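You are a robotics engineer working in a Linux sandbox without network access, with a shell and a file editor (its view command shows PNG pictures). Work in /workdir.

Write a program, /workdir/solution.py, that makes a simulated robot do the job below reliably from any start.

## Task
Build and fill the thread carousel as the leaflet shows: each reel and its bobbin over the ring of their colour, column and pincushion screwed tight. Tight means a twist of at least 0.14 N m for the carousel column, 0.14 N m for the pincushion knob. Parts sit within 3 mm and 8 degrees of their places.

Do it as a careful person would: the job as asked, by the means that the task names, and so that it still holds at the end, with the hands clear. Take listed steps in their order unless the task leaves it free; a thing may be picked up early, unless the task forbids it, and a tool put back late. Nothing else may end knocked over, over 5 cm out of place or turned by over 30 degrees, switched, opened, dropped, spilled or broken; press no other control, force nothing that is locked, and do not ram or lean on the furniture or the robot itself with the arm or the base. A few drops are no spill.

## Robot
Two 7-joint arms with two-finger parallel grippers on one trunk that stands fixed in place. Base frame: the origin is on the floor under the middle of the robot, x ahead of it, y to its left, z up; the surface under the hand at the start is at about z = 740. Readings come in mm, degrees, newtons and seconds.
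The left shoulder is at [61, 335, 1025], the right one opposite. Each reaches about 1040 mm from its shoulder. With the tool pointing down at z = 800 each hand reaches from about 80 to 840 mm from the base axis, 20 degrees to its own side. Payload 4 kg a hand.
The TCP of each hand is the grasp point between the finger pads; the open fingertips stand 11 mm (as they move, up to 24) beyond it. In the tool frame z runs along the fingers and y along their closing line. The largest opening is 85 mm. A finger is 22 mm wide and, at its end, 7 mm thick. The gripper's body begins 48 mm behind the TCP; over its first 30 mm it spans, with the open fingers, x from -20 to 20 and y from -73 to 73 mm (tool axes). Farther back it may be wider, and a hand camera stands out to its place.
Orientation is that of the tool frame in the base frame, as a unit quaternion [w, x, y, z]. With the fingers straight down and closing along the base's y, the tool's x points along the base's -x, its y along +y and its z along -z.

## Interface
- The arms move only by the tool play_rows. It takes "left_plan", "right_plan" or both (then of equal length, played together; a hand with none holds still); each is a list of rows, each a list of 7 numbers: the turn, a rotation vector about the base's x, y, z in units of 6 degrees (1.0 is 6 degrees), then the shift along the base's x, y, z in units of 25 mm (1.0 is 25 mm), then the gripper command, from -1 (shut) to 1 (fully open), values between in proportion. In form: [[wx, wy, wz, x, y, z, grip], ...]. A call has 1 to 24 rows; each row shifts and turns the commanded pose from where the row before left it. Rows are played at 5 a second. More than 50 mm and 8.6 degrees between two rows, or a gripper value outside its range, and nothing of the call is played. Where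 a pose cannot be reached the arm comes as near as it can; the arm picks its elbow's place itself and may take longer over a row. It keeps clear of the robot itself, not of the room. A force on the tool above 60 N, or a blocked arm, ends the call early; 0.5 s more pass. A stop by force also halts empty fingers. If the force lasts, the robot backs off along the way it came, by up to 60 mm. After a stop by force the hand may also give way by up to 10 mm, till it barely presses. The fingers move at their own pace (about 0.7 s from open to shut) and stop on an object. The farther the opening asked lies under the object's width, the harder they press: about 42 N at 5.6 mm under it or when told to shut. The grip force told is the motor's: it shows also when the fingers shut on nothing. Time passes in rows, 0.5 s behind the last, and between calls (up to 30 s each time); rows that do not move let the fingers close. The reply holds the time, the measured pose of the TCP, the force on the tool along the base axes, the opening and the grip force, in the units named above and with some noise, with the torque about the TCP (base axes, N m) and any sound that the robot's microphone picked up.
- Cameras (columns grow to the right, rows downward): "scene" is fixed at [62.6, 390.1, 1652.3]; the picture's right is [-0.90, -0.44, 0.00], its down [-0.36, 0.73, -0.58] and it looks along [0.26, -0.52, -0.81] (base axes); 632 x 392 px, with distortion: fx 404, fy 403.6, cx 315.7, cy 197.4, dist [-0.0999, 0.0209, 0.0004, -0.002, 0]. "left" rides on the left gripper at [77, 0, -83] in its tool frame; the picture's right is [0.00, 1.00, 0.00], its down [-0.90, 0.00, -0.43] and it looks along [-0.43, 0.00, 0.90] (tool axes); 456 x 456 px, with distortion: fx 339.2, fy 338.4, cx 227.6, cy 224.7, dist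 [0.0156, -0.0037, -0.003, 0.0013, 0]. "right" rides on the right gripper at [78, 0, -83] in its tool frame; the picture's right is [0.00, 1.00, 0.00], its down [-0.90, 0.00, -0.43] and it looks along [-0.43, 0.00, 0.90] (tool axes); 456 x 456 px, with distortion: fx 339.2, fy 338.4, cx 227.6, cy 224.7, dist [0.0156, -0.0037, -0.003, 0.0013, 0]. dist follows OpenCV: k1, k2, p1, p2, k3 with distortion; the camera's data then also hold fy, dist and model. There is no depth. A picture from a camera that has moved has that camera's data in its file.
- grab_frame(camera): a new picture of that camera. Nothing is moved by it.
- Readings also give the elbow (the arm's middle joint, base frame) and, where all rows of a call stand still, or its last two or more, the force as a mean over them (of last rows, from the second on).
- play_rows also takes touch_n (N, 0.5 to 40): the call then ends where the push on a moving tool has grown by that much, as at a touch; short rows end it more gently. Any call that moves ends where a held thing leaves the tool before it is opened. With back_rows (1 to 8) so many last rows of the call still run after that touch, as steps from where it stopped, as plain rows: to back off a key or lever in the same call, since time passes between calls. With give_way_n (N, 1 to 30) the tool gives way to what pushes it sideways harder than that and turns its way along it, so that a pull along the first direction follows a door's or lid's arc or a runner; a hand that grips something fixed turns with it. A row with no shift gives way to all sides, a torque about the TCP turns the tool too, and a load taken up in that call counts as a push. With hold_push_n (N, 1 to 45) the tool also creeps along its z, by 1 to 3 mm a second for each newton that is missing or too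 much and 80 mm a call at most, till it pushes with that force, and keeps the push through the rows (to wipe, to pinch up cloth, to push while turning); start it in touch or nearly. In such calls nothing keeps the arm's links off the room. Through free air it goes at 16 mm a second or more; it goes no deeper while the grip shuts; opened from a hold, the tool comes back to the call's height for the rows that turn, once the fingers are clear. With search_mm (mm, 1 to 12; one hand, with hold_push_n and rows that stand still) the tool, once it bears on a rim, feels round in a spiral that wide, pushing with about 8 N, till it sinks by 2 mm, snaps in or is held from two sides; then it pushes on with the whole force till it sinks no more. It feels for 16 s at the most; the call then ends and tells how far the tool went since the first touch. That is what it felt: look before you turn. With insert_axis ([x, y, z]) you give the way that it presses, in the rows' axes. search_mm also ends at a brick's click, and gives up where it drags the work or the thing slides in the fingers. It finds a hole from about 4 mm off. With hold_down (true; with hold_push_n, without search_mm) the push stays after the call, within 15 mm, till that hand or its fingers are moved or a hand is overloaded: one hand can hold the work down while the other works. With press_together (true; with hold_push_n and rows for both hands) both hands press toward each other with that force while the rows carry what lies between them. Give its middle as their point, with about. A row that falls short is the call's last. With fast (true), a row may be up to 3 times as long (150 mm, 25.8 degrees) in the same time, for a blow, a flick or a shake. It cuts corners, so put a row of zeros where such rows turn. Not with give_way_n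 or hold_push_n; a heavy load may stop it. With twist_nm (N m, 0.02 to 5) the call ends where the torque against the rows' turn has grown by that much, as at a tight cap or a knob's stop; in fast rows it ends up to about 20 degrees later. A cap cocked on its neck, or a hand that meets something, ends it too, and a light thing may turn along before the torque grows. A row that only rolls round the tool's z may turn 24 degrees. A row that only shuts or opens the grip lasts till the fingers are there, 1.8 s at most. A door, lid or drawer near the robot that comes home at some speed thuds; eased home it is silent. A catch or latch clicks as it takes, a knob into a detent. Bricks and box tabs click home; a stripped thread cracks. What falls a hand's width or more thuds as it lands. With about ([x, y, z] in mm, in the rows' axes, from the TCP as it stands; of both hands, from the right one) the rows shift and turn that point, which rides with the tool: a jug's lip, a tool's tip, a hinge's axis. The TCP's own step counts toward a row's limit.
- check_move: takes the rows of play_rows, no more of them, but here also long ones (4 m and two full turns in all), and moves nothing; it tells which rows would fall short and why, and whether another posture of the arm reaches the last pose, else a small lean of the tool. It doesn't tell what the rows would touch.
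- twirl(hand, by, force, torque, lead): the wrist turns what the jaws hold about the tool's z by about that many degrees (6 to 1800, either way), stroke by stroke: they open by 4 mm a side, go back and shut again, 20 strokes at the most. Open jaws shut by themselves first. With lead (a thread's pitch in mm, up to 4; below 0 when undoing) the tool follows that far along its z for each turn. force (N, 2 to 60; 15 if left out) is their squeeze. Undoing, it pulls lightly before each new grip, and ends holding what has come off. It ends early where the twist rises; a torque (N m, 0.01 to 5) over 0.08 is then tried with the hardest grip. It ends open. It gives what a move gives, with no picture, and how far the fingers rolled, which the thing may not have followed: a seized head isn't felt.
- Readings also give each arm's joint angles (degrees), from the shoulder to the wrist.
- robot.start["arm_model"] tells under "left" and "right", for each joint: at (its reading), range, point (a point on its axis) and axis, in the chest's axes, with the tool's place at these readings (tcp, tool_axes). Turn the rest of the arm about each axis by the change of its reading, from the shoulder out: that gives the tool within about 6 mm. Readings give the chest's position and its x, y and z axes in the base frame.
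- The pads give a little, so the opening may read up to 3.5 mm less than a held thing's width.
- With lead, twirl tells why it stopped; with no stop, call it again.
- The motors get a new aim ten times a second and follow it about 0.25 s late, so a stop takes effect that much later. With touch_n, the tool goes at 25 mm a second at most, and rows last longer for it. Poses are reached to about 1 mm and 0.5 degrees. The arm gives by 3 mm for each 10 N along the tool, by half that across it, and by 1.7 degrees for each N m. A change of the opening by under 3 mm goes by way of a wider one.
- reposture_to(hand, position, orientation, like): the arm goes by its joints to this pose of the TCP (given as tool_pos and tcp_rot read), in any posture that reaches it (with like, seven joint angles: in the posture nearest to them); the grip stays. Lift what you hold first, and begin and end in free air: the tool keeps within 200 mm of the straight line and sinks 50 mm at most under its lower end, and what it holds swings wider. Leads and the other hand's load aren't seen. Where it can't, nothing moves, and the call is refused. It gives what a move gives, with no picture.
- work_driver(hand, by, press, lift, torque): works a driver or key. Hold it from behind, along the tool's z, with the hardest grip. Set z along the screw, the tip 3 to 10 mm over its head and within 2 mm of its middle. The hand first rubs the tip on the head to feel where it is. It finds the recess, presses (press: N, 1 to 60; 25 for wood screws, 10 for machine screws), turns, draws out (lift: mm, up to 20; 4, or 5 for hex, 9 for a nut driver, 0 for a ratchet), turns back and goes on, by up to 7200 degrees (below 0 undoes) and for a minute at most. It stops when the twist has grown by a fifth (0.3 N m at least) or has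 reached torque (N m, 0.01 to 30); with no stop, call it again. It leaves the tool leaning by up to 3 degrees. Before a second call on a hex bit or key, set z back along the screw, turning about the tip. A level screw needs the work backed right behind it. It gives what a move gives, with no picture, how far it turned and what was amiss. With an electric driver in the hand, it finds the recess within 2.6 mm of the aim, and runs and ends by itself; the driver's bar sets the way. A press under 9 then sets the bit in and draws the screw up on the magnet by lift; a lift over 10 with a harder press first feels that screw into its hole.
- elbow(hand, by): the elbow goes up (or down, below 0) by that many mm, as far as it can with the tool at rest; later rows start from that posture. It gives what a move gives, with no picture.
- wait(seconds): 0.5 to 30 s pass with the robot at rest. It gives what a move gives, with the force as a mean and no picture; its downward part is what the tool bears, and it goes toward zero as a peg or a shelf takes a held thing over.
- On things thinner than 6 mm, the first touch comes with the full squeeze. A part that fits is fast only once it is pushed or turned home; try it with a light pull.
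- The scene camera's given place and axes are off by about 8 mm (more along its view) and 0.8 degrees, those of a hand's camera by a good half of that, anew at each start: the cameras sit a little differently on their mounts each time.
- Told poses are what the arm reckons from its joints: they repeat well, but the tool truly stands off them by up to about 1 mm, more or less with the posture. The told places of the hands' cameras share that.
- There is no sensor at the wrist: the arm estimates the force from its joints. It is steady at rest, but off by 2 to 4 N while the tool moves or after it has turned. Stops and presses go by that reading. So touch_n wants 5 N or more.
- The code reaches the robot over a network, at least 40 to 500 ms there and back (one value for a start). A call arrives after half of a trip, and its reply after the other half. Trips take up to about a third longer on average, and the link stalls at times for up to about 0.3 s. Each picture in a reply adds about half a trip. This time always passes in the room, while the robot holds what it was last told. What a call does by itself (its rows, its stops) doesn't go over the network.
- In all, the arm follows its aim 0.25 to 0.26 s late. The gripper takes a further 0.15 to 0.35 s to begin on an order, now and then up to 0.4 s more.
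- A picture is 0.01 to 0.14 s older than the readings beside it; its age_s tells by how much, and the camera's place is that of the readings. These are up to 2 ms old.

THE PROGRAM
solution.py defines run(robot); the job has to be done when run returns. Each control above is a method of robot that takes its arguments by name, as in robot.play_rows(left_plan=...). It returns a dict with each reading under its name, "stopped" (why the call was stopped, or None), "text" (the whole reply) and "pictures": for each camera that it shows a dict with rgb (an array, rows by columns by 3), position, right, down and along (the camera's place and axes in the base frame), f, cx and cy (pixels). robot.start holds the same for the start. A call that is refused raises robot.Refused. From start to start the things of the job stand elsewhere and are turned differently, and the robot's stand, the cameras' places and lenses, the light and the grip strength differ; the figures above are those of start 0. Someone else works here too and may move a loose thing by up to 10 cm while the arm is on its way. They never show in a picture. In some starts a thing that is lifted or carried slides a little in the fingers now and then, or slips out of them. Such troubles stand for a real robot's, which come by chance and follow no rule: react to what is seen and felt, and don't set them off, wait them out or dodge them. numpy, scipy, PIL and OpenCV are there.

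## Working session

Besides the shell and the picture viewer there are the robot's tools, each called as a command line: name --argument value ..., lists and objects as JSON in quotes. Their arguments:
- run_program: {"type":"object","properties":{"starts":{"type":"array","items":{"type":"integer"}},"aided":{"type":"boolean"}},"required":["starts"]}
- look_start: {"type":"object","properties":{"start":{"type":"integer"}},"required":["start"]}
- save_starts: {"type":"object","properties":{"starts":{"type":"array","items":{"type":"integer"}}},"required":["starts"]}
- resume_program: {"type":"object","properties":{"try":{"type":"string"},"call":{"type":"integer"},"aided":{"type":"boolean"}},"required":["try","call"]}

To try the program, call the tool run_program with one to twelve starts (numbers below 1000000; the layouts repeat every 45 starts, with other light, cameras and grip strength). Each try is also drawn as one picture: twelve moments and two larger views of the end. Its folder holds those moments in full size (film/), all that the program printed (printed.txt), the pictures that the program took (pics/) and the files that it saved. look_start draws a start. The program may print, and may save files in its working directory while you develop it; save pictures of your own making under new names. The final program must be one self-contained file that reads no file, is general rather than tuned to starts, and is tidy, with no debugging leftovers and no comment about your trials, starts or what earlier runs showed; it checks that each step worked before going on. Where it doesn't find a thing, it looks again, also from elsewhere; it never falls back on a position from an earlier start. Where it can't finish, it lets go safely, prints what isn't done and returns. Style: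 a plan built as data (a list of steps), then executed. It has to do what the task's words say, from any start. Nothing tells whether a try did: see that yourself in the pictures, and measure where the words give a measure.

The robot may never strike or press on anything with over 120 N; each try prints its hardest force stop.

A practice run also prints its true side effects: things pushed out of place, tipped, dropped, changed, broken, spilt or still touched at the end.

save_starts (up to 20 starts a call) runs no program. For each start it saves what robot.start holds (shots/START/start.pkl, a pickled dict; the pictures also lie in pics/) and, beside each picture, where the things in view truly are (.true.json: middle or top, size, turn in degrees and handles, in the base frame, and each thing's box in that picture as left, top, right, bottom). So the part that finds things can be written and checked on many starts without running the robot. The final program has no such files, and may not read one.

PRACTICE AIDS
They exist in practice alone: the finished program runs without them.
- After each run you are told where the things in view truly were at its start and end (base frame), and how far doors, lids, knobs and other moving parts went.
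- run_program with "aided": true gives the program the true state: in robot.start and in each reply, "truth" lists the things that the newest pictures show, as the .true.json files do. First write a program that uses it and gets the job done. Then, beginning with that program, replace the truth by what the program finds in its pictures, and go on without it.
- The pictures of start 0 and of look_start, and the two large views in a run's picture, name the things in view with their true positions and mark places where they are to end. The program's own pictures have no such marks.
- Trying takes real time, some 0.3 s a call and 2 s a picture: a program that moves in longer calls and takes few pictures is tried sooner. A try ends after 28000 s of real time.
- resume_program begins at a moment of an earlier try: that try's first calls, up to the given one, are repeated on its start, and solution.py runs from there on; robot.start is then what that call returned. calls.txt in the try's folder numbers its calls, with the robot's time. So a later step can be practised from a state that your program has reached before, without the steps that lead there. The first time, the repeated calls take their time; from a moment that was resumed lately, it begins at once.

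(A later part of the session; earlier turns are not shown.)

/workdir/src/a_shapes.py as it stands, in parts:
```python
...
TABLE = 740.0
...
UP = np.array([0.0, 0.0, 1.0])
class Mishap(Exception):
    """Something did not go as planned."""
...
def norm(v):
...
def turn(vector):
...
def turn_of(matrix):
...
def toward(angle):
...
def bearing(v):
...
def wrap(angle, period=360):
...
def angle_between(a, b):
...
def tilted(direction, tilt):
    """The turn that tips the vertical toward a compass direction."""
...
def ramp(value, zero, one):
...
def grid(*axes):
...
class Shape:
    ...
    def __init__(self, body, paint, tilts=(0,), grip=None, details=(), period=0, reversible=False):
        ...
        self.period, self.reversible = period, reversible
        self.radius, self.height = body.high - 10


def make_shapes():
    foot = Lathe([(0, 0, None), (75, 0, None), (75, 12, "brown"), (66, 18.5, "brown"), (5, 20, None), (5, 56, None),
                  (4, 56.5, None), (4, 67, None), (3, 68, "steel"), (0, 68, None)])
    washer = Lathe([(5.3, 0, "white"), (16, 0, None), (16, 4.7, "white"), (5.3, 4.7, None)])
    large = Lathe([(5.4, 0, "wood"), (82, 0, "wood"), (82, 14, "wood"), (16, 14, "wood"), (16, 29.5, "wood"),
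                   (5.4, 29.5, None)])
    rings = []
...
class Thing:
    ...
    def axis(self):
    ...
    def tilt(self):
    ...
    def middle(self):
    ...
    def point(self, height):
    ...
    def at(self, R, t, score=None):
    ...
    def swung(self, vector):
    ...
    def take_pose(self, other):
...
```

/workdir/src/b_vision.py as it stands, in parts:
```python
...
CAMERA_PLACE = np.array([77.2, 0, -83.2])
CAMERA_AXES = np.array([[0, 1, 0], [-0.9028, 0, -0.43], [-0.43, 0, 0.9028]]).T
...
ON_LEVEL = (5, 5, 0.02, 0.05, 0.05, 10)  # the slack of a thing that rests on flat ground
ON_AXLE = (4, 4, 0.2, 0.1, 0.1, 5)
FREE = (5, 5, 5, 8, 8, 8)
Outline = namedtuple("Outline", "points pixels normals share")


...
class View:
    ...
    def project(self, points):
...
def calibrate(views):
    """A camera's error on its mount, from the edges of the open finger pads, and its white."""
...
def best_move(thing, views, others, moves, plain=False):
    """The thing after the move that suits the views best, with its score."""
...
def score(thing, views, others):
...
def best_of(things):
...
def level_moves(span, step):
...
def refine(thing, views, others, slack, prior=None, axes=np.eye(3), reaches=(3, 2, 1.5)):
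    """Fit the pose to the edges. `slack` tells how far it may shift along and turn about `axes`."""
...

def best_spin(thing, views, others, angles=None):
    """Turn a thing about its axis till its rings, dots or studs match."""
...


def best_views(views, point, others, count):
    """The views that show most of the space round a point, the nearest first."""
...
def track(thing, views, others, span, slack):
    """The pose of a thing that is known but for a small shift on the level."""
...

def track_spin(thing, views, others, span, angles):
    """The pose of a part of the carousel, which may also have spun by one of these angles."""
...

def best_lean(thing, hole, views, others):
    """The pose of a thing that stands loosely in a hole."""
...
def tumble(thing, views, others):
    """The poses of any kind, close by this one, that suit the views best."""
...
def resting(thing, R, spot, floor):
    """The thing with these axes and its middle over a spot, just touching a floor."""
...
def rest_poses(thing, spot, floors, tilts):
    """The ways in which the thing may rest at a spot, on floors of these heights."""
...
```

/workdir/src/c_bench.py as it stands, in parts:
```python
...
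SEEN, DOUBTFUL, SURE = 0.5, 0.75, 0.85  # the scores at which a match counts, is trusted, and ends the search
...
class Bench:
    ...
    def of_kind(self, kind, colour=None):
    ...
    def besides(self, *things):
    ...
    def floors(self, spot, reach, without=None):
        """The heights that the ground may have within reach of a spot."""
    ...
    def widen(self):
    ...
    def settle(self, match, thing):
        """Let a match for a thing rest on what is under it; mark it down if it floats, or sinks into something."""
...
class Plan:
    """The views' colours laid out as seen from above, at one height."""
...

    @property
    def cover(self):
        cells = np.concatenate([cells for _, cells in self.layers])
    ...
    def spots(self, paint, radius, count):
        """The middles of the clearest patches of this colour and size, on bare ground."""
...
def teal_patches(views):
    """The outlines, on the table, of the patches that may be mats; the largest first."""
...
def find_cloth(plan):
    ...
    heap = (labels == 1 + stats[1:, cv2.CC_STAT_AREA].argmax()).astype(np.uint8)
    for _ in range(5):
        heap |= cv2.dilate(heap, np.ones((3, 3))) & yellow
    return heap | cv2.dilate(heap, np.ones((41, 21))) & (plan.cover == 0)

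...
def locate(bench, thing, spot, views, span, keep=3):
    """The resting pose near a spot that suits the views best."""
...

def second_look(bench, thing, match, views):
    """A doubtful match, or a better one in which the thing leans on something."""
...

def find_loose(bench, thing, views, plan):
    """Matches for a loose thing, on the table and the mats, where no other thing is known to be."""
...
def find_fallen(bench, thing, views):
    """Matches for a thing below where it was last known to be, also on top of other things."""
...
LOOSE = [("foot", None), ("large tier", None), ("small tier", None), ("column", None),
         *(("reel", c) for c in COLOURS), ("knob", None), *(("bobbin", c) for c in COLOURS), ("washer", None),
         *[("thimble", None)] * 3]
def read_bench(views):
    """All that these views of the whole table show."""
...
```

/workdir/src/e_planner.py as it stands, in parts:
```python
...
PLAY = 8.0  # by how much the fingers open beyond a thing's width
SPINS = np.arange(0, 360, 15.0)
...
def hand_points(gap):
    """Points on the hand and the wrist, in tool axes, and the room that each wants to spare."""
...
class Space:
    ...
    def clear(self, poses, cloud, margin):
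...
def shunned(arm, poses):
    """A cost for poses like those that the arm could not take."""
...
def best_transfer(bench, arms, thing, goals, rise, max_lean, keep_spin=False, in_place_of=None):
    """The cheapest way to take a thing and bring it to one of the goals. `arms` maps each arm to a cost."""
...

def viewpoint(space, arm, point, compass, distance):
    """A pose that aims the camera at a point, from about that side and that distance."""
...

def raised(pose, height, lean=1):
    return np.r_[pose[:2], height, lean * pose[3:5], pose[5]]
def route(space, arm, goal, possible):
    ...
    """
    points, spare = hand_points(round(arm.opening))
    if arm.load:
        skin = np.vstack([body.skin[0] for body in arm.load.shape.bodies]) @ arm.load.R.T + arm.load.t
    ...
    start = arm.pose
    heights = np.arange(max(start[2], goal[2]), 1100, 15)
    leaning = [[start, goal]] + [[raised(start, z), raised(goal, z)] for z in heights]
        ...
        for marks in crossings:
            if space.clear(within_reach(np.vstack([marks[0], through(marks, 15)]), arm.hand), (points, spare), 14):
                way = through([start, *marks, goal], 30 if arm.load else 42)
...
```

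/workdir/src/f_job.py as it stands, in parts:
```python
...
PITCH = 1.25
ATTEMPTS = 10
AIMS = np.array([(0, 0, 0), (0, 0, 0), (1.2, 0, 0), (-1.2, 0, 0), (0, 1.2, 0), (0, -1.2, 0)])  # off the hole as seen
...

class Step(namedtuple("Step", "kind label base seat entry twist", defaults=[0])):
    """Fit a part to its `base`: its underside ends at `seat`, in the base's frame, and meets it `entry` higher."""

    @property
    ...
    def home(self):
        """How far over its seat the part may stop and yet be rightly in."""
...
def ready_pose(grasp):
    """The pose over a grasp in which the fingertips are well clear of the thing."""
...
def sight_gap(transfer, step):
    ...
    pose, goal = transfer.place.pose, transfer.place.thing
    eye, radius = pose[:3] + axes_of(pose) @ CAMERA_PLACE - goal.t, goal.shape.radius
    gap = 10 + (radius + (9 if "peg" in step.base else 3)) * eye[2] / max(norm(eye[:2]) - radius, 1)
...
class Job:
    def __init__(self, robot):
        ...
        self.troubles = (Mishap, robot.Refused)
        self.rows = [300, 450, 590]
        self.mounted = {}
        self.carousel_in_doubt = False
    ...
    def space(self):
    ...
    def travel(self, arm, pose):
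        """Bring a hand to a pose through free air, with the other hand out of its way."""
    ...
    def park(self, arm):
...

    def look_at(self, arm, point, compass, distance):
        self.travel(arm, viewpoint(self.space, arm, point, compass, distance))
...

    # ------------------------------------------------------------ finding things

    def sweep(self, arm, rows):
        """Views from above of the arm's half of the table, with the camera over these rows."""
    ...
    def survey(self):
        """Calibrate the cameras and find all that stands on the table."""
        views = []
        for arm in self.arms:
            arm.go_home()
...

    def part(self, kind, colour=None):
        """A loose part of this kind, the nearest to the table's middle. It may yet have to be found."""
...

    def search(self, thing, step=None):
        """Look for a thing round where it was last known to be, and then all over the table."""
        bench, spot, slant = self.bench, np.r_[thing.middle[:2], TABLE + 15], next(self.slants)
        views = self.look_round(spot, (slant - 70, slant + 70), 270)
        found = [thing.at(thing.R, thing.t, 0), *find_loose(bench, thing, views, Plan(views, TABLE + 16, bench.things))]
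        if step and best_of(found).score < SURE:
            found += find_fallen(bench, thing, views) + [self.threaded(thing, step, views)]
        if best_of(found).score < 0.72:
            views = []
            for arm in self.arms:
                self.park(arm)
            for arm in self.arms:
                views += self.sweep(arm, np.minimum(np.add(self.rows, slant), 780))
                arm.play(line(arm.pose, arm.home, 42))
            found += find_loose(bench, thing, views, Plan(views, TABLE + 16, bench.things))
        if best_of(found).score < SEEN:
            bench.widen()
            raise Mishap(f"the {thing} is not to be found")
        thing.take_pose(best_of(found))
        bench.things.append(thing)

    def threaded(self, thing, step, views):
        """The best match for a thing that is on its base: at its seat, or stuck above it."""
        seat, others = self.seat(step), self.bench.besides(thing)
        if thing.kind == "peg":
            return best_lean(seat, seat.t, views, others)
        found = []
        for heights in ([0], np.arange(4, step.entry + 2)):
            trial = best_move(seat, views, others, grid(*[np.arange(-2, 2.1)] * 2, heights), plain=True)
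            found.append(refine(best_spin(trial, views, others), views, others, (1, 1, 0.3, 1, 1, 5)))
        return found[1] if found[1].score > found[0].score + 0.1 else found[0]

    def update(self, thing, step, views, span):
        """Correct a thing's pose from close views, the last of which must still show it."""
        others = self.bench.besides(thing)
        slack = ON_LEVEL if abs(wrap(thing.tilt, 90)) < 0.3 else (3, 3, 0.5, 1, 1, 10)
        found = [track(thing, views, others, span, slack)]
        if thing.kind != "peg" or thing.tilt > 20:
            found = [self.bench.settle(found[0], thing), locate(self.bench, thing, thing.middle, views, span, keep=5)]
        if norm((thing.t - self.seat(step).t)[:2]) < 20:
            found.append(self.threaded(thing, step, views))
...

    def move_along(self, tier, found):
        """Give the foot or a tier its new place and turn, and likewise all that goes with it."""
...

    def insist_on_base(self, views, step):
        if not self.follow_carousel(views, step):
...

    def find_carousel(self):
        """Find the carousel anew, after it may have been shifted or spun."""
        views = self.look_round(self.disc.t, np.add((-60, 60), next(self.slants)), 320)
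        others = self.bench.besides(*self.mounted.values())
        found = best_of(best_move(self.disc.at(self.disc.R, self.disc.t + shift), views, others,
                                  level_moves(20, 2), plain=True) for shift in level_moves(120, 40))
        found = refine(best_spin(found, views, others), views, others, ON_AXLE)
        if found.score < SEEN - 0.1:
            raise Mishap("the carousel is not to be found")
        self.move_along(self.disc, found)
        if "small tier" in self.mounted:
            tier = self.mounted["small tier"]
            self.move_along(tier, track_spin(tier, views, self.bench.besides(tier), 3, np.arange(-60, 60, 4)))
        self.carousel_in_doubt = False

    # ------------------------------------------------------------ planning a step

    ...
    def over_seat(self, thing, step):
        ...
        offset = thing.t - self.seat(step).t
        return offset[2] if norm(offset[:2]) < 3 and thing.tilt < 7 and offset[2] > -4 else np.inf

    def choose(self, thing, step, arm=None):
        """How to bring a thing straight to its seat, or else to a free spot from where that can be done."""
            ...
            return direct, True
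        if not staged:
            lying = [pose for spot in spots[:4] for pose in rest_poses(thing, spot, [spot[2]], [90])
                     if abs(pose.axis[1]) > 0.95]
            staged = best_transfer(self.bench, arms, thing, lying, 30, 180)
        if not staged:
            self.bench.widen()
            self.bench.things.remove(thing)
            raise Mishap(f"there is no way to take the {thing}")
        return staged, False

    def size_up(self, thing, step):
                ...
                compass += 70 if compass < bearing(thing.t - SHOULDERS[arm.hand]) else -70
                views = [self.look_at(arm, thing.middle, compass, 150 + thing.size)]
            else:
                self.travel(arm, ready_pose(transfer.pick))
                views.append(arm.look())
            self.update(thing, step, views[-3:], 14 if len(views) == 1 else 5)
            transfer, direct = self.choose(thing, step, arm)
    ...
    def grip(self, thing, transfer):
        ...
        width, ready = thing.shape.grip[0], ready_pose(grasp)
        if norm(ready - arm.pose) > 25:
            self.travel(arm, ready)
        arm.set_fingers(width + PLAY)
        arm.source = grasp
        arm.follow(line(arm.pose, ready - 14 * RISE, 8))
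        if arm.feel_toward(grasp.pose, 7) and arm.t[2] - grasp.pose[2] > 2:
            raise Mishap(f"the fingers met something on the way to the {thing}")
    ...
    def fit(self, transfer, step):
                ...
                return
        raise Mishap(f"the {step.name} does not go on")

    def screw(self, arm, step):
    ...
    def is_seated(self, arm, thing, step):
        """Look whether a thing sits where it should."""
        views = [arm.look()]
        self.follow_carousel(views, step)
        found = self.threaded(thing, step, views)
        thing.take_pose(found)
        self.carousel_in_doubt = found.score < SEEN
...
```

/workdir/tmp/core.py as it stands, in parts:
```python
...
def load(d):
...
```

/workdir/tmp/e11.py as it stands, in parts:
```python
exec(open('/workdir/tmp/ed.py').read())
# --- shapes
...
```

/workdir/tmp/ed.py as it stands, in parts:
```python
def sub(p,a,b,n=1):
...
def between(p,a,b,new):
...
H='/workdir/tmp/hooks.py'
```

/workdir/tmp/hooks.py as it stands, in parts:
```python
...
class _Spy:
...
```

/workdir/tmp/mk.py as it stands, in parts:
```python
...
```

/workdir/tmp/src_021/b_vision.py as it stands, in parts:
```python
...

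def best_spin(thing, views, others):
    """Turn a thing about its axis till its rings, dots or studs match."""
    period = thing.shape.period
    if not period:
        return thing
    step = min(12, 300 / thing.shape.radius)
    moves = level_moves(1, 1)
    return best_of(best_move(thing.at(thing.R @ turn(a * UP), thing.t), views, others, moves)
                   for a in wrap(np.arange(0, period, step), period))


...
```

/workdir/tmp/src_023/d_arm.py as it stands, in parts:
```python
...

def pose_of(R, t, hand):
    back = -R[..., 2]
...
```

View /workdir/tmp/a.png

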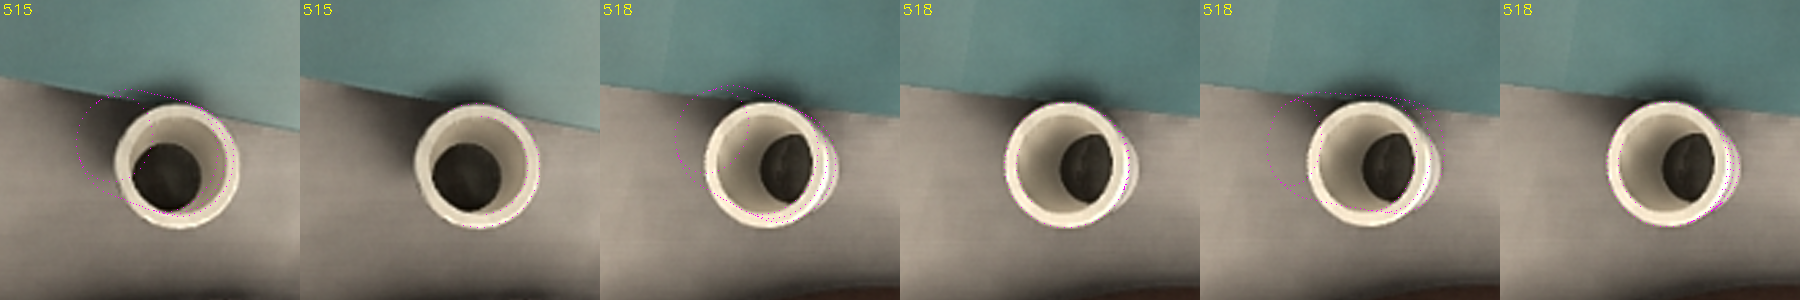

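```bash
cd /workdir; cat > tmp/e12.py <<'E'
exec(open('/workdir/tmp/ed.py').read())
# --- shapes
sub(A,'''        self.radius, self.height = body.high - 10
''','''        self.radius, self.height = body.high - 10
        self.can_lie = any(85 < tilt < 100 for tilt in tilts)

    @property
    def safe_tilt(self):
        """The tilt from which it surely falls back onto its underside."""
        sole = max(r for r, z in self.bodies[0].rz if z < 0.5)
        return min(0.7 * np.degrees(np.arctan2(sole, self.height / 2)), 35)
''')
# --- vision: spin with riders
between(B,'def track_spin','def best_lean','''def carried_along(rider, tier, moved):
    """Where a thing on a tier comes to be when the tier has shifted and spun."""
    spin = turn(turn_of(moved.R @ tier.R.T) * UP)
    return rider.at(spin @ rider.R, tier.t + (moved.t - tier.t) * [1, 1, 0] + spin @ (rider.t - tier.t))


def track_spin(tier, riders, views, others, start, angles):
    """The pose of a tier that stands about at `start`, and may have spun with its riders by one of these angles."""
    def support(pose):
        group = [pose, *(carried_along(rider, tier, pose) for rider in riders)]
        return sum(best_move(thing, views, others + [t for t in group if t is not thing], level_moves(1, 1)).score
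                   * (1 if thing is pose else 0.3) for thing in group if thing is pose or thing.kind in MARKERS)

    def settled(pose):
        return refine(pose, views, others + [carried_along(rider, tier, pose) for rider in riders], ON_AXLE)

    still = settled(start)
    if not tier.shape.period:
        return still
    spun = settled(max((still.swung(angle * UP) for angle in angles), key=support))
    return spun if support(spun) > support(still) + 0.02 else still


''')
sub(B,'''FREE = (5, 5, 5, 8, 8, 8)
''','''FREE = (5, 5, 5, 8, 8, 8)
MARKERS = ("reel", "thimble")  # what shows how a tier is turned
''')
between(B,'def best_spin','def best_views','''def best_spin(thing, views, others):
    """Turn a thing about its axis till its rings, dots or studs match."""
    period = thing.shape.period
    if not period:
        return thing
    return best_of(best_move(thing.at(thing.R @ turn(a * UP), thing.t), views, others, level_moves(1, 1))
                   for a in wrap(np.arange(0, period, min(12, 300 / thing.shape.radius)), period))


''')
# --- planner
between(E,'def viewpoint','def raised','''def viewpoint(space, arm, point, compass, distance, other_eyes):
    """A pose that aims the camera at a point, from about that side and that distance, and not as other eyes do."""
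    way = bearing(point - SHOULDERS[arm.hand])
    lean, heading, extra = grid([0, 12, 25, 38, -12, -25], SPINS + compass, [0, 35, 70]).T
    R = turn(-lean[:, None] * toward(way + 90)) @ turn(heading[:, None] * UP) @ DOWN
    eyes = point - (R @ CAMERA_AXES[:, 2]) * (distance + extra)[:, None]
    poses = pose_of(R, eyes - R @ CAMERA_PLACE, arm.hand)
    costs = strain(poses, arm.hand) + shunned(arm, poses) + abs(wrap(heading - compass)) / 25 + abs(lean) / 15
    costs += extra / 30 + 10 * (angle_between(eyes - point, UP) > 45)
    costs += sum(6 * ramp(angle_between(eyes - point, eye - point), 26, 12) for eye in other_eyes)
    for i in np.argsort(costs)[:np.isfinite(costs).sum()]:
        if space.clear(poses[i:i + 1], hand_points(WIDE), 15):
            return poses[i]
    raise Mishap(f"the {arm.hand} camera cannot be brought over {point[:2].round()}")


def cloud_of(arm):
    """Points on the hand and on what it holds, in tool axes, and the room that each wants to spare."""
    points, spare = hand_points(round(arm.opening))
    if not arm.load:
        return points, spare
    skin = np.vstack([body.skin[0] for body in arm.load.shape.bodies]) @ arm.load.R.T + arm.load.t
    return np.vstack([points, skin]), np.r_[spare, np.zeros(len(skin))]


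''')
between(E,'''    points, spare = hand_points(round(arm.opening))
    if arm.load:''','''    heights = np.arange(max(start''','''    start, cloud = arm.pose, cloud_of(arm)
''')
sub(E,"arm.hand), (points, spare), 14):","arm.hand), cloud, 14):")
sub(D,'''def pose_of(''','''def eye_of(pose):
    return pose[:3] + axes_of(pose) @ CAMERA_PLACE


def pose_of(''')
# --- job
between(F,'ATTEMPTS =','\n\nclass Step','''ATTEMPTS = 14
AIMS = np.vstack([np.zeros((2, 3)), 1.3 * toward(np.arange(6) * 60), 2.6 * toward(np.arange(8) * 45)])  # round a hole
RIDERS = {"foot": (), "large tier": ("peg", "reel", "bobbin"), "small tier": ("thimble",)}  # what spins with each
''')
sub(F,"eye, radius = pose[:3] + axes_of(pose) @ CAMERA_PLACE - goal.t, goal.shape.radius","eye, radius = eye_of(pose) - goal.t, goal.shape.radius")
sub(F,"        self.rows = [300, 450, 590]\n","        self.rows = [(235, -8), (385, -8), (525, -8), (555, -26)]  # a hand's x and lean as it surveys the table\n")
between(F,'    def look_at(','    # ------------------------------------------------------------ finding','''    def look_at(self, arm, point, compass, distance, other_eyes=()):
        self.travel(arm, viewpoint(self.space, arm, point, compass, distance, other_eyes))
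        arm.open_wide()
        return arm.look()

    def look_round(self, point, sides, distance):
        """Views of a point from the nearer hand; `sides` count from the way in which that arm reaches out."""
        arm, views = min(self.arms, key=lambda a: abs(norm((point - SHOULDERS[a.hand])[:2]) - 400)), []
        for side in sides:
            compass = bearing(point - SHOULDERS[arm.hand]) + side
            views.append(self.look_at(arm, point, compass, distance, [view.eye for view in views]))
        return views

''')
between(F,'    def sweep(','    def part(','''    def sweep(self, arm, rows, shift=0):
        """Views from above of the arm's half of the table."""
        views, columns = [], np.sign(arm.home[1]) * np.array([390, 130])
        arm.open_wide()
        for k, (x, lean) in enumerate(rows):
            for y in columns[::(-1) ** k]:
                arm.play(line(arm.pose, np.array([min(x + shift, self.rows[-1][0]), y + shift, 977, 0, lean, 0]), 42))
                views.append(arm.look())
        return views

    def look_all_over(self, shift):
        views = []
        for arm in self.arms:
            self.park(arm)
        for arm in self.arms:
            views += self.sweep(arm, self.rows, shift)
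            arm.play(line(arm.pose, arm.home, 42))
        return views

    def survey(self):
        """Calibrate the cameras and find all that stands on the table."""
        views = []
        for arm in self.arms:
            arm.go_home()
        for arm in self.arms:
            seen = self.sweep(arm, self.rows[:3])
            arm.camera = calibrate(seen)
            views += [arm.develop(view) for view in seen]
            for patch in teal_patches(views)[:1]:
                far = max(patch[:, 0].max() - 25, patch[:, 0].min() + 225)
                self.rows[3] = (np.clip(far, 555, 715), self.rows[3][1])
            views += self.sweep(arm, self.rows[3:])
            arm.play(line(arm.pose, arm.home, 42))
        self.bench = read_bench(views)
        if sum((thing.kind, thing.colour) in LOOSE for thing in self.bench.things) < len(LOOSE):
            self.bench = read_bench(views + self.look_all_over(55))
        self.mounted["foot"] = self.part("foot")
        if self.mounted["foot"] not in self.bench.things:
            self.search(self.mounted["foot"])

''')
between(F,'    def search(','    @property\n    def disc','''    def search(self, thing, step=None):
        """Look for a thing round where it was last known to be, and then all over the table."""
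        bench, spot, slant = self.bench, np.r_[thing.middle[:2], TABLE + 15], next(self.slants)
        views = self.look_round(spot, (slant - 70, slant + 70), 270)
        found = [thing.at(thing.R, thing.t, 0), *find_loose(bench, thing, views, Plan(views, TABLE + 16, bench.things))]
        if step and best_of(found).score < SURE:
            found += find_fallen(bench, thing, views) + [self.threaded(thing, step, views, step.entry)]
        found = second_look(bench, thing, found, views)
        if found.score < DOUBTFUL:
            views = self.look_all_over(slant)
            far = find_loose(bench, thing, views, Plan(views, TABLE + 16, bench.things))
            found = best_of([found, second_look(bench, thing, [thing.at(thing.R, thing.t, 0), *far], views)])
        if found.score < SEEN:
            bench.widen()
            raise Mishap(f"the {thing} is not to be found")
        thing.take_pose(found)
        bench.things.append(thing)

    def threaded(self, thing, step, views, highest):
        """The best match for a thing that is on its base: at its seat, or stuck above it up to some height."""
        seat, others = self.seat(step), self.bench.besides(thing)
        if thing.kind == "peg":
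            return best_lean(seat, seat.t, views, others)

        def match(span, heights):
            trial = best_move(seat, views, others, grid(*[np.arange(-span, span + 1)] * 2, heights), plain=True)
            return refine(best_spin(trial, views, others), views, others, (1, 1, 0.3, 1, 1, 5))

        seated = match(4, [0])
        stuck = match(2, np.arange(4, highest + 2)) if highest > step.home else seated
        return stuck if stuck.score > seated.score + 0.1 else seated

    def update(self, thing, step, views, span):
        """Correct a thing's pose from close views, the last of which must still show it."""
        bench, others = self.bench, self.bench.besides(thing)
        slack = ON_LEVEL if abs(wrap(thing.tilt, 90)) < 0.3 else (3, 3, 0.5, 1, 1, 10)
        found = [track(thing, views, others, span, slack)]
        if thing.kind != "peg" or thing.tilt > 20:
            found = [bench.settle(found[0], thing), locate(bench, thing, thing.middle, views, span, keep=5)]
        if norm((thing.t - self.seat(step).t)[:2]) < 20:
            found.append(self.threaded(thing, step, views, step.entry))
        found = second_look(bench, thing, found, views)
        if found.score < SEEN or score(found, views[-1:], others) < SEEN - 0.1:
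            bench.things.remove(thing)
            raise Mishap(f"the {thing} is not where it was")
        thing.take_pose(found)

''')
between(F,'    def move_along(','    def insist_on_base','''    def riders(self, tier):
        return [thing for thing in self.mounted.values() if thing.kind in RIDERS[tier.kind]]

    def follow_tier(self, tier, views, start, angles, least):
        """Give the foot or a tier its new place and turn, and all that goes with it; tell whether it was seen."""
        riders = self.riders(tier)
        found = track_spin(tier, riders, views, self.bench.besides(tier, *riders), start, angles)
        if found.score < least:
            return False
        for thing in self.mounted.values():
            if thing in riders:
                thing.take_pose(carried_along(thing, tier, found))
            elif tier is self.disc and thing is not tier:
                thing.take_pose(thing.at(thing.R, thing.t + (found.t - tier.t) * [1, 1, 0]))
        tier.take_pose(found.at(found.R, found.t * [1, 1, 0] + tier.t * UP))
        return True

    def follow_carousel(self, views, step):
        """Bring the carousel, and above all the base of this step, up to date; tell whether it is where it was."""
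        base, disc = self.mounted[step.base], self.disc
        start = best_move(disc, views, self.bench.besides(disc), level_moves(8, 0.7))
        seen = self.follow_tier(disc, views, start, np.arange(-21, 21.1, 1.75), SEEN - 0.05)
        others = self.bench.besides(base)
        if base.kind == "small tier":
            start = best_move(base, views, others, level_moves(3, 0.5))
            return self.follow_tier(base, views, start, np.arange(-60, 60, 4), SEEN - 0.05) or seen
        if base.kind in ("peg", "column"):
            found = (best_lean(base, base.t, views, others) if base.kind == "peg"
                     else track(base, views, others, 3, (1, 1, 0.1, 0.3, 0.3, 8)))
            if found.score > SEEN - 0.1:
                base.take_pose(found)
        return seen

''')
between(F,'    def find_carousel','    # ------------------------------------------------------------ planning','''    def find_carousel(self):
        """Find the carousel anew, after it may have been shifted or spun."""
        disc, upper = self.disc, self.mounted.get("small tier")
        views = self.look_round(disc.t, np.add((-60, 60), next(self.slants)), 320)
        others = self.bench.besides(*self.mounted.values())
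        start = best_of(best_move(disc.at(disc.R, disc.t + shift), views, others, level_moves(20, 2), plain=True)
                        for shift in level_moves(120, 40))
        if not self.follow_tier(disc, views, start, np.arange(-180, 180, 3), SEEN - 0.1):
            raise Mishap("the carousel is not to be found")
        if upper:
            self.follow_tier(upper, views, upper, np.arange(-60, 60, 4), SEEN - 0.1)
        self.carousel_in_doubt = False

''')
sub(F,"return offset[2] if norm(offset[:2]) < 3 and","return offset[2] if norm(offset[:2]) < 5 and")
between(F,'''        if not staged:
            lying =''','''        if not staged:
            self.bench.widen()''','''        if not staged:
            tipped = [resting(thing, tilted(direction, share * thing.shape.safe_tilt), goal.t, goal.t[2])
                      for goal in goals[:3] for direction in (0, 90, 180, 270) for share in (0.5, 1)]
            staged = best_transfer(self.bench, arms, thing, tipped, 30, 90)
        if not staged and thing.shape.can_lie:
            lying = [pose for spot in spots[:4] for pose in rest_poses(thing, spot, [spot[2]], [90])
                     if abs(pose.axis[1]) > 0.95]
            staged = best_transfer(self.bench, arms, thing, lying, 30, 180)
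''')
sub(F,'''                views = [self.look_at(arm, thing.middle, compass, 150 + thing.size)]
            else:
                self.travel(arm, ready_pose(transfer.pick))
''','''                views = [self.look_at(arm, thing.middle, compass, 150 + thing.size, [eye_of(ready)])]
            else:
                if not self.space.clear(ready[None], cloud_of(arm), 6):
                    arm.set_fingers(thing.shape.grip[0] + PLAY)
                self.travel(arm, ready)
''')
sub(F,'''        for _ in range(5):
            if transfer.arm is not arm:''','''        for _ in range(5):
            ready = ready_pose(transfer.pick)
            if transfer.arm is not arm:''')
sub(F,"self.update(thing, step, views[-3:], 14 if len(views) == 1 else 5)","self.update(thing, step, views[-3:], 18 if len(views) == 1 else 5)")
sub(F,'''        if norm(ready - arm.pose) > 25:
            self.travel(arm, ready)
        arm.set_fingers(width + PLAY)
''','''        arm.set_fingers(width + PLAY)
        if norm(ready - arm.pose) > 25:
            self.travel(arm, ready)
''')
sub(F,'''        views = []
        for pose in [aside[costs''','''        costs += [0 if self.space.clear(pose[None], cloud_of(arm), 4) else np.inf for pose in aside]
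        views = []
        for pose in [aside[costs''')
sub(F,'''                return
        raise Mishap(f"the {step.name} does not go on")''','''                return
            arm.play(line(arm.pose, arm.pose + 15 * RISE, 5))
        raise Mishap(f"the {step.name} does not go on")''')
sub(F,'''        views = [arm.look()]
        self.follow_carousel(views, step)
        found = self.threaded(thing, step, views)
''','''        views = [arm.look()]
        self.follow_carousel(views, step)
        found = self.threaded(thing, step, views, thing.t[2] - self.seat(step).t[2])
''')
between(C,'def second_look','def find_loose','''def second_look(bench, thing, matches, views):
    """The best of the matches; or, if that is doubtful, a better one close by in which the thing leans on something."""
    match, others = best_of(matches), bench.besides(thing)
    views = best_views(views, match.middle, others, 3)
    if len(views) < 2 or not 0.2 < match.score < DOUBTFUL or thing.shape.height > 80:
        return match
    leaning = best_of(bench.settle(pose, thing) for pose in tumble(match, views, others))
    return leaning if leaning.score > match.score + 0.06 else match


''')
E
python3 tmp/e12.py; python3 tmp/mk.py; grep -n "move_along\|track_spin\|best_spin(" src/*.py
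```

```text
src/b_vision.py:297:def best_spin(thing, views, others):
src/b_vision.py:325:def track_spin(tier, riders, views, others, start, angles):
src/b_vision.py:373:        yield refine(best_spin(trial, views, others), views, others, FREE)
src/c_bench.py:176:        trial = best_spin(best_move(trial, views, others, level_moves(2 * pixel, pixel), plain=True), views, others)
src/f_job.py:172:            return refine(best_spin(trial, views, others), views, others, (1, 1, 0.3, 1, 1, 5))
src/f_job.py:204:        found = track_spin(tier, riders, views, self.bench.besides(tier, *riders), start, angles)
```

```bash
cd /workdir; python3 - <<'E'
exec(open('/workdir/tmp/ed.py').read())
sub(F,"        tier.take_pose(found.at(found.R, found.t * [1, 1, 0] + tier.t * UP))\n","        tier.take_pose(carried_along(tier, tier, found))\n")
sub(F,"""        found = self.threaded(thing, step, views, thing.t[2] - self.seat(step).t[2])
""","""        found = self.threaded(thing, step, views, step.entry if step.twist else thing.t[2] - self.seat(step).t[2])
""")
E
cat > tmp/t19.py <<'E'
import sys
exec(open('/workdir/tmp/t7.py').read().split("if __name__=='__main__'")[0])
def job_at(d,v):
    j=Job(R); b=j.bench; b.mats=v.mats; b.things=v.things; j.mounted=dict(v.mounted)
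    st=pickle.load(open(sorted(glob.glob(d+'/state_*.pk'))[0],'rb')); b.leaflet=st['leaflet']; b.foreign=st['foreign']; b.mounds=st['mounds']*1.; return j
if sys.argv[0].endswith('t19.py'):
  for d in args[1:]:
    out=[]
    for l in open(d+'/log.txt'):
        m=re.match(r'  follow_carousel \(\(([^)]*)\), ([a-z ]+)\) -> (\w+) .* spin (\S+)',l)
        if m and re.search(args[0],m[2]):
            vs=[loadpic(d,int(x.strip()[1:])) for x in m[1].split(',')]; j=job_at(d,vs[-1]); t0=time.time()
            up=j.mounted.get('small tier'); s0=bearing(up.R[:,0]) if up else 0; l0=bearing(j.disc.R[:,0])
            r=j.follow_carousel(vs,plan[m[2]])
            out.append('%d:%s%.1f/%.1f/%.1f(%.1fs)'%(vs[-1].n,'' if r else 'LOST',bearing(j.disc.R[:,0])-l0,float(m[4])-l0,wrap(bearing(up.R[:,0])-s0) if up else 0,time.time()-t0))
    print(d[-3:],' '.join(out),flush=True)
E
python3 tmp/t19.py 'thimble|bobbin' runs/023_start215 runs/023_start181 runs/023_start194 & python3 tmp/t19.py 'peg|reel' runs/023_start211 runs/023_start217; wait
```

```text
211 132:-0.1/-0.1/0.0(0.9s) 137:0.4/0.3/0.0(0.4s) 155:-0.1/-0.0/0.0(0.8s) 160:0.7/0.7/0.0(0.4s) 178:0.0/0.0/0.0(0.9s) 183:1.0/1.0/0.0(0.4s) 201:0.1/0.1/0.0(1.0s) 206:-0.2/-0.3/0.0(0.4s) 213:0.1/0.1/0.0(1.6s) 232:0.3/0.3/0.0(0.7s) 250:-0.1/-0.1/0.0(2.0s) 255:0.1/0.1/0.0(1.1s) 273:0.1/0.0/0.0(2.6s) 278:0.1/0.2/0.0(1.3s) 286:-0.1/-0.1/0.0(2.9s) 305:-0.5/-0.6/0.0(1.7s)
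217 139:0.0/0.0/0.0(0.9s) 145:0.2/0.2/0.0(0.5s) 163:-0.0/-0.0/0.0(0.8s) 172:0.2/0.2/0.0(0.9s) 181:-0.5/-0.5/0.0(0.9s) 190:-0.1/-0.1/0.0(0.9s) 195:0.2/0.1/0.0(0.4s) 213:-0.0/-0.0/0.0(0.9s) 222:1.3/1.4/0.0(0.9s) 227:1.0/0.9/0.0(0.4s) 245:0.0/-0.0/0.0(1.0s) 251:1.3/1.3/0.0(0.4s) 270:0.1/0.1/0.0(1.6s) 276:-0.7/-0.7/0.0(0.9s) 296:-0.1/-0.1/0.0(1.9s) 301:0.3/0.3/0.0(1.2s) 341:0.0/0.0/0.0(2.6s) 346:0.5/0.5/0.0(1.4s) 380:0.1/0.0/0.0(2.6s) 385:0.4/0.4/0.0(1.7s)
215 342:0.2/0.2/0.0(3.5s) 347:0.0/0.0/0.0(1.9s) 367:0.0/-0.0/0.0(3.2s) 372:0.7/0.8/0.0(1.8s) 392:0.1/0.1/0.0(3.7s) 397:0.4/0.4/0.0(1.8s) 415:-0.1/-0.2/0.0(3.2s) 420:0.0/0.1/0.0(1.9s) 529:-0.4/-0.4/-0.0(3.9s) 538:-0.1/-0.0/-1.0(3.6s) 547:-0.1/-0.1/-0.3(3.5s) 556:0.1/0.1/-0.0(3.4s) 565:-0.1/-0.1/1.1(3.7s) 574:0.1/0.2/0.5(3.3s) 648:-0.2/-0.2/0.0(3.6s) 653:0.1/0.1/1.2(1.7s) 671:-0.1/-0.1/-1.6(3.7s) 676:-0.0/-0.0/54.2(1.9s) 694:0.1/0.1/-1.7(4.1s) 699:-0.3/-0.3/1.5(2.5s) 709:0.3/0.3/-1.7(6.4s)
181 447:0.2/0.2/0.0(1.7s) 452:0.4/0.4/0.0(1.8s) 501:-2.9/-2.9/0.0(3.3s) 506:-0.4/-0.5/0.0(1.8s) 519:-0.1/-0.0/0.0(3.4s) 536:0.2/0.2/0.0(3.2s) 541:0.0/0.0/0.0(1.9s) 561:-0.1/-0.0/0.0(3.4s) 566:0.5/0.5/0.0(1.7s) 663:-1.0/-1.0/-0.1(3.7s) 668:-0.1/-0.1/1.1(1.9s) 686:0.2/0.2/0.4(3.6s) 691:-0.0/0.0/55.0(1.7s) 709:0.0/0.0/0.1(4.5s) 714:0.1/0.1/1.2(2.3s) 732:-0.4/-0.4/7.2(4.2s) 737:-0.4/-0.4/0.3(2.4s) 755:0.4/0.5/-6.3(4.5s) 760:-0.5/-0.6/4.9(2.2s) 778:0.4/0.4/-6.9(4.6s) 783:0.2/0.1/4.1(2.3s) 793:0.3/0.3/-1.0(6.5s)
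194 352:0.1/0.1/0.0(3.5s) 357:-0.5/-0.4/0.0(1.7s) 377:0.1/0.1/0.0(3.6s) 382:-0.1/-0.1/0.0(1.9s) 407:0.2/0.2/0.0(3.5s) 412:0.5/0.5/0.0(1.7s) 430:0.3/0.3/0.0(3.9s) 435:0.3/0.3/0.0(1.9s) 453:0.1/0.1/0.0(3.4s) 458:-0.5/-0.5/0.0(1.8s) 625:-0.3/-0.4/0.0(3.7s) 630:-0.0/0.1/-1.1(1.7s) 651:-0.0/-0.1/0.5(4.0s) 656:0.1/0.2/-0.0(2.1s) 674:-0.1/-0.1/-0.2(4.3s) 679:0.4/0.4/-0.1(2.4s) 691:-0.4/-0.4/6.4(7.8s)
```

```bash
cd /workdir; python3 tmp/v.py runs/023_start215 676 653 699; cp tmp/a.png tmp/b.png; cat > tmp/t20.py <<'E'
exec(open('/workdir/tmp/t19.py').read().split("if sys.argv[0].endswith('t19")[0])
for d,ns in (('runs/023_start215',[676]),('runs/023_start181',[691]),('runs/023_start215',[653]),('runs/023_start215',[699])):
    vs=[loadpic(d,n) for n in ns]; j=job_at(d,vs[-1]); tier=j.mounted['small tier']; riders=j.riders(tier); others=j.bench.besides(tier,*riders)
    for a in (-56,-30,-8,-4,0,4,8,30,56):
        pose=tier.swung(a*UP); g=[pose]+[carried_along(r,tier,pose) for r in riders]
        print(a,['%.2f'%best_move(t,vs,others+[x for x in g if x is not t],level_moves(1,1)).score for t in g],end=' ')
    print()
E
python3 tmp/t20.py
```

```text
-56 ['0.65', '0.00'] -30 ['0.68', '0.00'] -8 ['0.72', '0.00'] -4 ['0.70', '0.00'] 0 ['0.72', '0.00'] 4 ['0.70', '0.00'] 8 ['0.69', '0.00'] 30 ['0.68', '0.08'] 56 ['0.68', '0.16'] 
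-56 ['0.72', '0.00'] -30 ['0.73', '0.00'] -8 ['0.77', '0.00'] -4 ['0.75', '0.00'] 0 ['0.75', '0.00'] 4 ['0.75', '0.00'] 8 ['0.73', '0.00'] 30 ['0.72', '0.00'] 56 ['0.75', '0.25'] 
-56 ['0.69'] -30 ['0.68'] -8 ['0.72'] -4 ['0.71'] 0 ['0.72'] 4 ['0.72'] 8 ['0.73'] 30 ['0.69'] 56 ['0.70'] 
-56 ['0.58', '0.03', '0.05'] -30 ['0.61', '0.05', '0.04'] -8 ['0.66', '0.22', '0.32'] -4 ['0.70', '0.26', '0.55'] 0 ['0.70', '0.71', '0.84'] 4 ['0.70', '0.73', '0.84'] 8 ['0.69', '0.40', '0.37'] 30 ['0.63', '0.00', '-0.03'] 56 ['0.60', '0.01', '-0.02'] 
```

View /workdir/tmp/b.png

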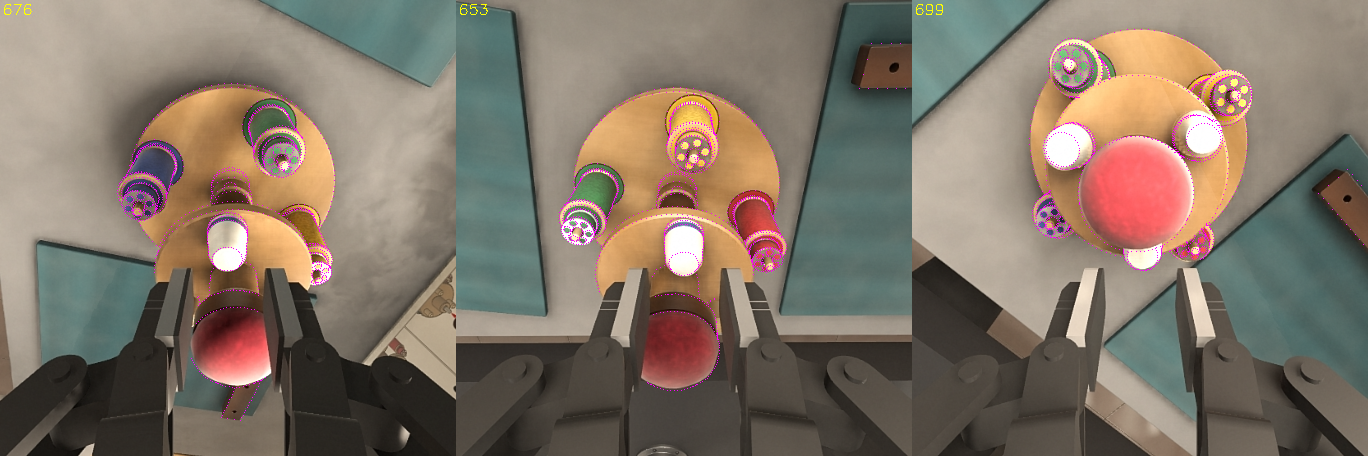

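```bash
cd /workdir; python3 - <<'E'
exec(open('/workdir/tmp/ed.py').read())
between(B,'''    def support(pose):''','''    def settled(pose):''','''    def support(pose):
        group = [pose, *(carried_along(rider, tier, pose) for rider in riders)]
        own, *marks = (best_move(thing, views, others + [t for t in group if t is not thing], level_moves(1, 1)).score
                       for thing in group if thing is pose or thing.kind in MARKERS)
        return own + sum(0.4 * max(mark - 0.4, 0) for mark in marks)

''')
E
cat > tmp/t20.py <<'E'
exec(open('/workdir/tmp/t19.py').read().split("if sys.argv[0].endswith('t19")[0])
for d in ('runs/023_start215','runs/023_start181','runs/023_start194','runs/023_start211','runs/023_start186'):
  for l in open(d+'/log.txt'):
    m=re.match(r'  follow_carousel \(\(([^)]*)\), ([a-z ]+)\) -> (\w+) .* spin (\S+)',l)
    if not(m and 'thimble' in m[2]): continue
    vs=[loadpic(d,int(x.strip()[1:])) for x in m[1].split(',')]; j=job_at(d,vs[-1]); tier=j.mounted['small tier']; riders=j.riders(tier); others=j.bench.besides(tier,*riders); S=[]
    A=np.arange(-60,60,4)
    for a in A:
        pose=tier.swung(a*UP); g=[pose]+[carried_along(r,tier,pose) for r in riders]
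        s=[best_move(t,vs,others+[x for x in g if x is not t],level_moves(1,1)).score for t in g]; S.append(s[0]+sum(.4*max(x-.4,0) for x in s[1:]))
    S=np.array(S); print(d[-3:],m[1],m[2],'best',A[S.argmax()],'%.2f'%S.max(),'at0 %.2f'%S[15],'far %.2f'%S[abs(A)>12].max())
E
python3 tmp/t20.py
```

```text
215 v526, v529 first thimble best 0 0.84 at0 0.84 far 0.73
215 v535, v538 first thimble best 0 0.84 at0 0.84 far 0.74
215 v544, v547 first thimble best 0 0.89 at0 0.89 far 0.74
215 v553, v556 first thimble best 0 0.89 at0 0.89 far 0.75
215 v562, v565 first thimble best 0 0.83 at0 0.83 far 0.72
215 v571, v574 first thimble best 0 0.88 at0 0.88 far 0.75
215 v645, v648 first thimble best 0 0.86 at0 0.86 far 0.78
215 v653 first thimble best 8 0.73 at0 0.72 far 0.70
215 v668, v671 second thimble best 0 0.98 at0 0.98 far 0.78
215 v676 second thimble best -8 0.72 at0 0.72 far 0.69
215 v691, v694 third thimble best 0 1.15 at0 1.15 far 0.74
215 v699 third thimble best 4 1.01 at0 1.00 far 0.64
215 v703, v706, v709 third thimble best 0 1.49 at0 1.49 far 0.86
181 v660, v663 first thimble best 0 0.96 at0 0.96 far 0.82
181 v668 first thimble best 0 0.85 at0 0.85 far 0.74
181 v683, v686 second thimble best 0 1.15 at0 1.15 far 0.83
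181 v691 second thimble best -8 0.77 at0 0.75 far 0.75
181 v706, v709 third thimble best 0 1.37 at0 1.37 far 0.83
181 v714 third thimble best 0 1.09 at0 1.09 far 0.67
181 v729, v732 third thimble best 8 1.33 at0 0.93 far 0.86
181 v737 third thimble best 0 1.09 at0 1.09 far 0.72
181 v752, v755 third thimble best -8 1.35 at0 0.94 far 0.91
181 v760 third thimble best 0 1.15 at0 1.15 far 0.76
181 v775, v778 third thimble best -8 1.32 at0 0.95 far 0.85
181 v783 third thimble best 4 1.17 at0 1.01 far 0.79
181 v787, v790, v793 third thimble best 0 1.67 at0 1.67 far 0.98
194 v622, v625 first thimble best 0 0.87 at0 0.87 far 0.80
194 v630 first thimble best 4 0.77 at0 0.76 far 0.74
194 v648, v651 second thimble best 0 1.07 at0 1.07 far 0.84
194 v656 second thimble best -8 0.77 at0 0.76 far 0.74
194 v671, v674 third thimble best 0 1.20 at0 1.20 far 0.73
194 v679 third thimble best 0 1.10 at0 1.10 far 0.73
194 v685, v688, v691 third thimble best 4 1.39 at0 1.34 far 0.86
211 v486, v489 first thimble best 0 0.89 at0 0.89 far 0.84
211 v494 first thimble best -8 0.81 at0 0.79 far 0.78
211 v509, v512 second thimble best 0 1.04 at0 1.04 far 0.76
211 v517 second thimble best 0 0.81 at0 0.81 far 0.64
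211 v533, v536 third thimble best 0 1.19 at0 1.19 far 0.73
211 v541 third thimble best 0 1.01 at0 1.01 far 0.65
211 v556, v559 third thimble best -4 1.22 at0 0.95 far 0.80
211 v564 third thimble best 0 1.09 at0 1.09 far 0.69
211 v568, v571, v574 third thimble best 0 1.46 at0 1.46 far 0.85
186 v559, v562 first thimble best 0 0.82 at0 0.82 far 0.75
186 v567 first thimble best 0 0.73 at0 0.73 far 0.71
186 v582, v585 second thimble best 0 1.05 at0 1.05 far 0.80
186 v590 second thimble best 12 0.74 at0 0.73 far 0.72
186 v605, v608 third thimble best 0 1.05 at0 1.05 far 0.76
186 v613 third thimble best 4 0.87 at0 0.87 far 0.65
186 v617, v620, v623 third thimble best -4 1.42 at0 1.36 far 0.90
```

```bash
cd /workdir; sed -i 's/support(spun) > support(still) + 0.02/support(spun) > support(still) + 0.035/' src/b_vision.py; cat > tmp/t21.py <<'E'
exec(open('/workdir/tmp/t19.py').read().split("if sys.argv[0].endswith('t19")[0])
def chain(j,t,st):
    t0=time.time(); print(t,t.middle.round(),t.tilt.round(),end=': ')
    try:
        for _ in range(4):
            tr,direct=j.choose(t,st); g=tr.place.thing; t.take_pose(g if g.tilt>40 or direct else resting(t,np.eye(3),g.middle,j.bench.floors(g.middle,1,t)[0])); print('%s%.0f[%.0f,%.0f]>%.0f'%(tr.arm.hand[0],tr.cost,norm(tr.pick.pose[3:5]),norm(tr.place.pose[3:5]),g.tilt),end=' ')
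            if direct: break
    except Mishap as e: print(e,end=' ')
    print('%.1fs'%(time.time()-t0),flush=True)
if sys.argv[0].endswith('t21.py'):
    d='runs/023_start196'; j=job_of(state_for(d,'washer')); chain(j,j.part('washer'),plan['washer'])
    for d,ns,name in (('runs/023_start192',(151,154),'column'),('runs/023_start200',(237,240),'red peg'),('runs/023_start215',(512,515),'first thimble')):
        vs=[loadpic(d,n) for n in ns]; j=job_at(d,vs[-1]); st=plan[name]
        t=min([x for x in j.bench.of_kind(st.kind) if x not in j.mounted.values()],key=lambda t:norm(vs[0].project(t.middle)-228))
        j.update(t,st,vs,14); print(t.score); chain(j,t,st)
E
python3 tmp/t21.py
```

```text
washer [ 240. -345.  746.] 19.0: l7[6,5]>18 l0[0,0]>0 1.3s
0.9645026640396356
column [583.  37. 777.] 75.0: l9[46,30]>0 l0[0,0]>0 5.0s
1.1056293300077191
peg [ 717. -169.  748.] 83.0: l13[45,40]>0 3.7s
1.077450235773297
thimble [439.  90. 752.] 132.0: r12[14,35]>90 r11[50,40]>0 l2[7,7]>0 40.2s
```

```bash
cd /workdir; for d in 181 189 192 194 200 217; do grep -n -B4 -E "  recover" runs/023_start$d/log.txt | grep -E -B2 "left the|slip|leaves|no longer" | cut -c1-260 | head -12; echo; done; grep -h -o "stopped in row[^\[]*" runs/023_*/log.txt | sed -E 's/row [0-9]+//; s/\((left|right) hand\)//' | sort | uniq -c
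```

```text
    127 stopped in  : TOUCH 
      7 stopped in  : the held thing left the tool 
```

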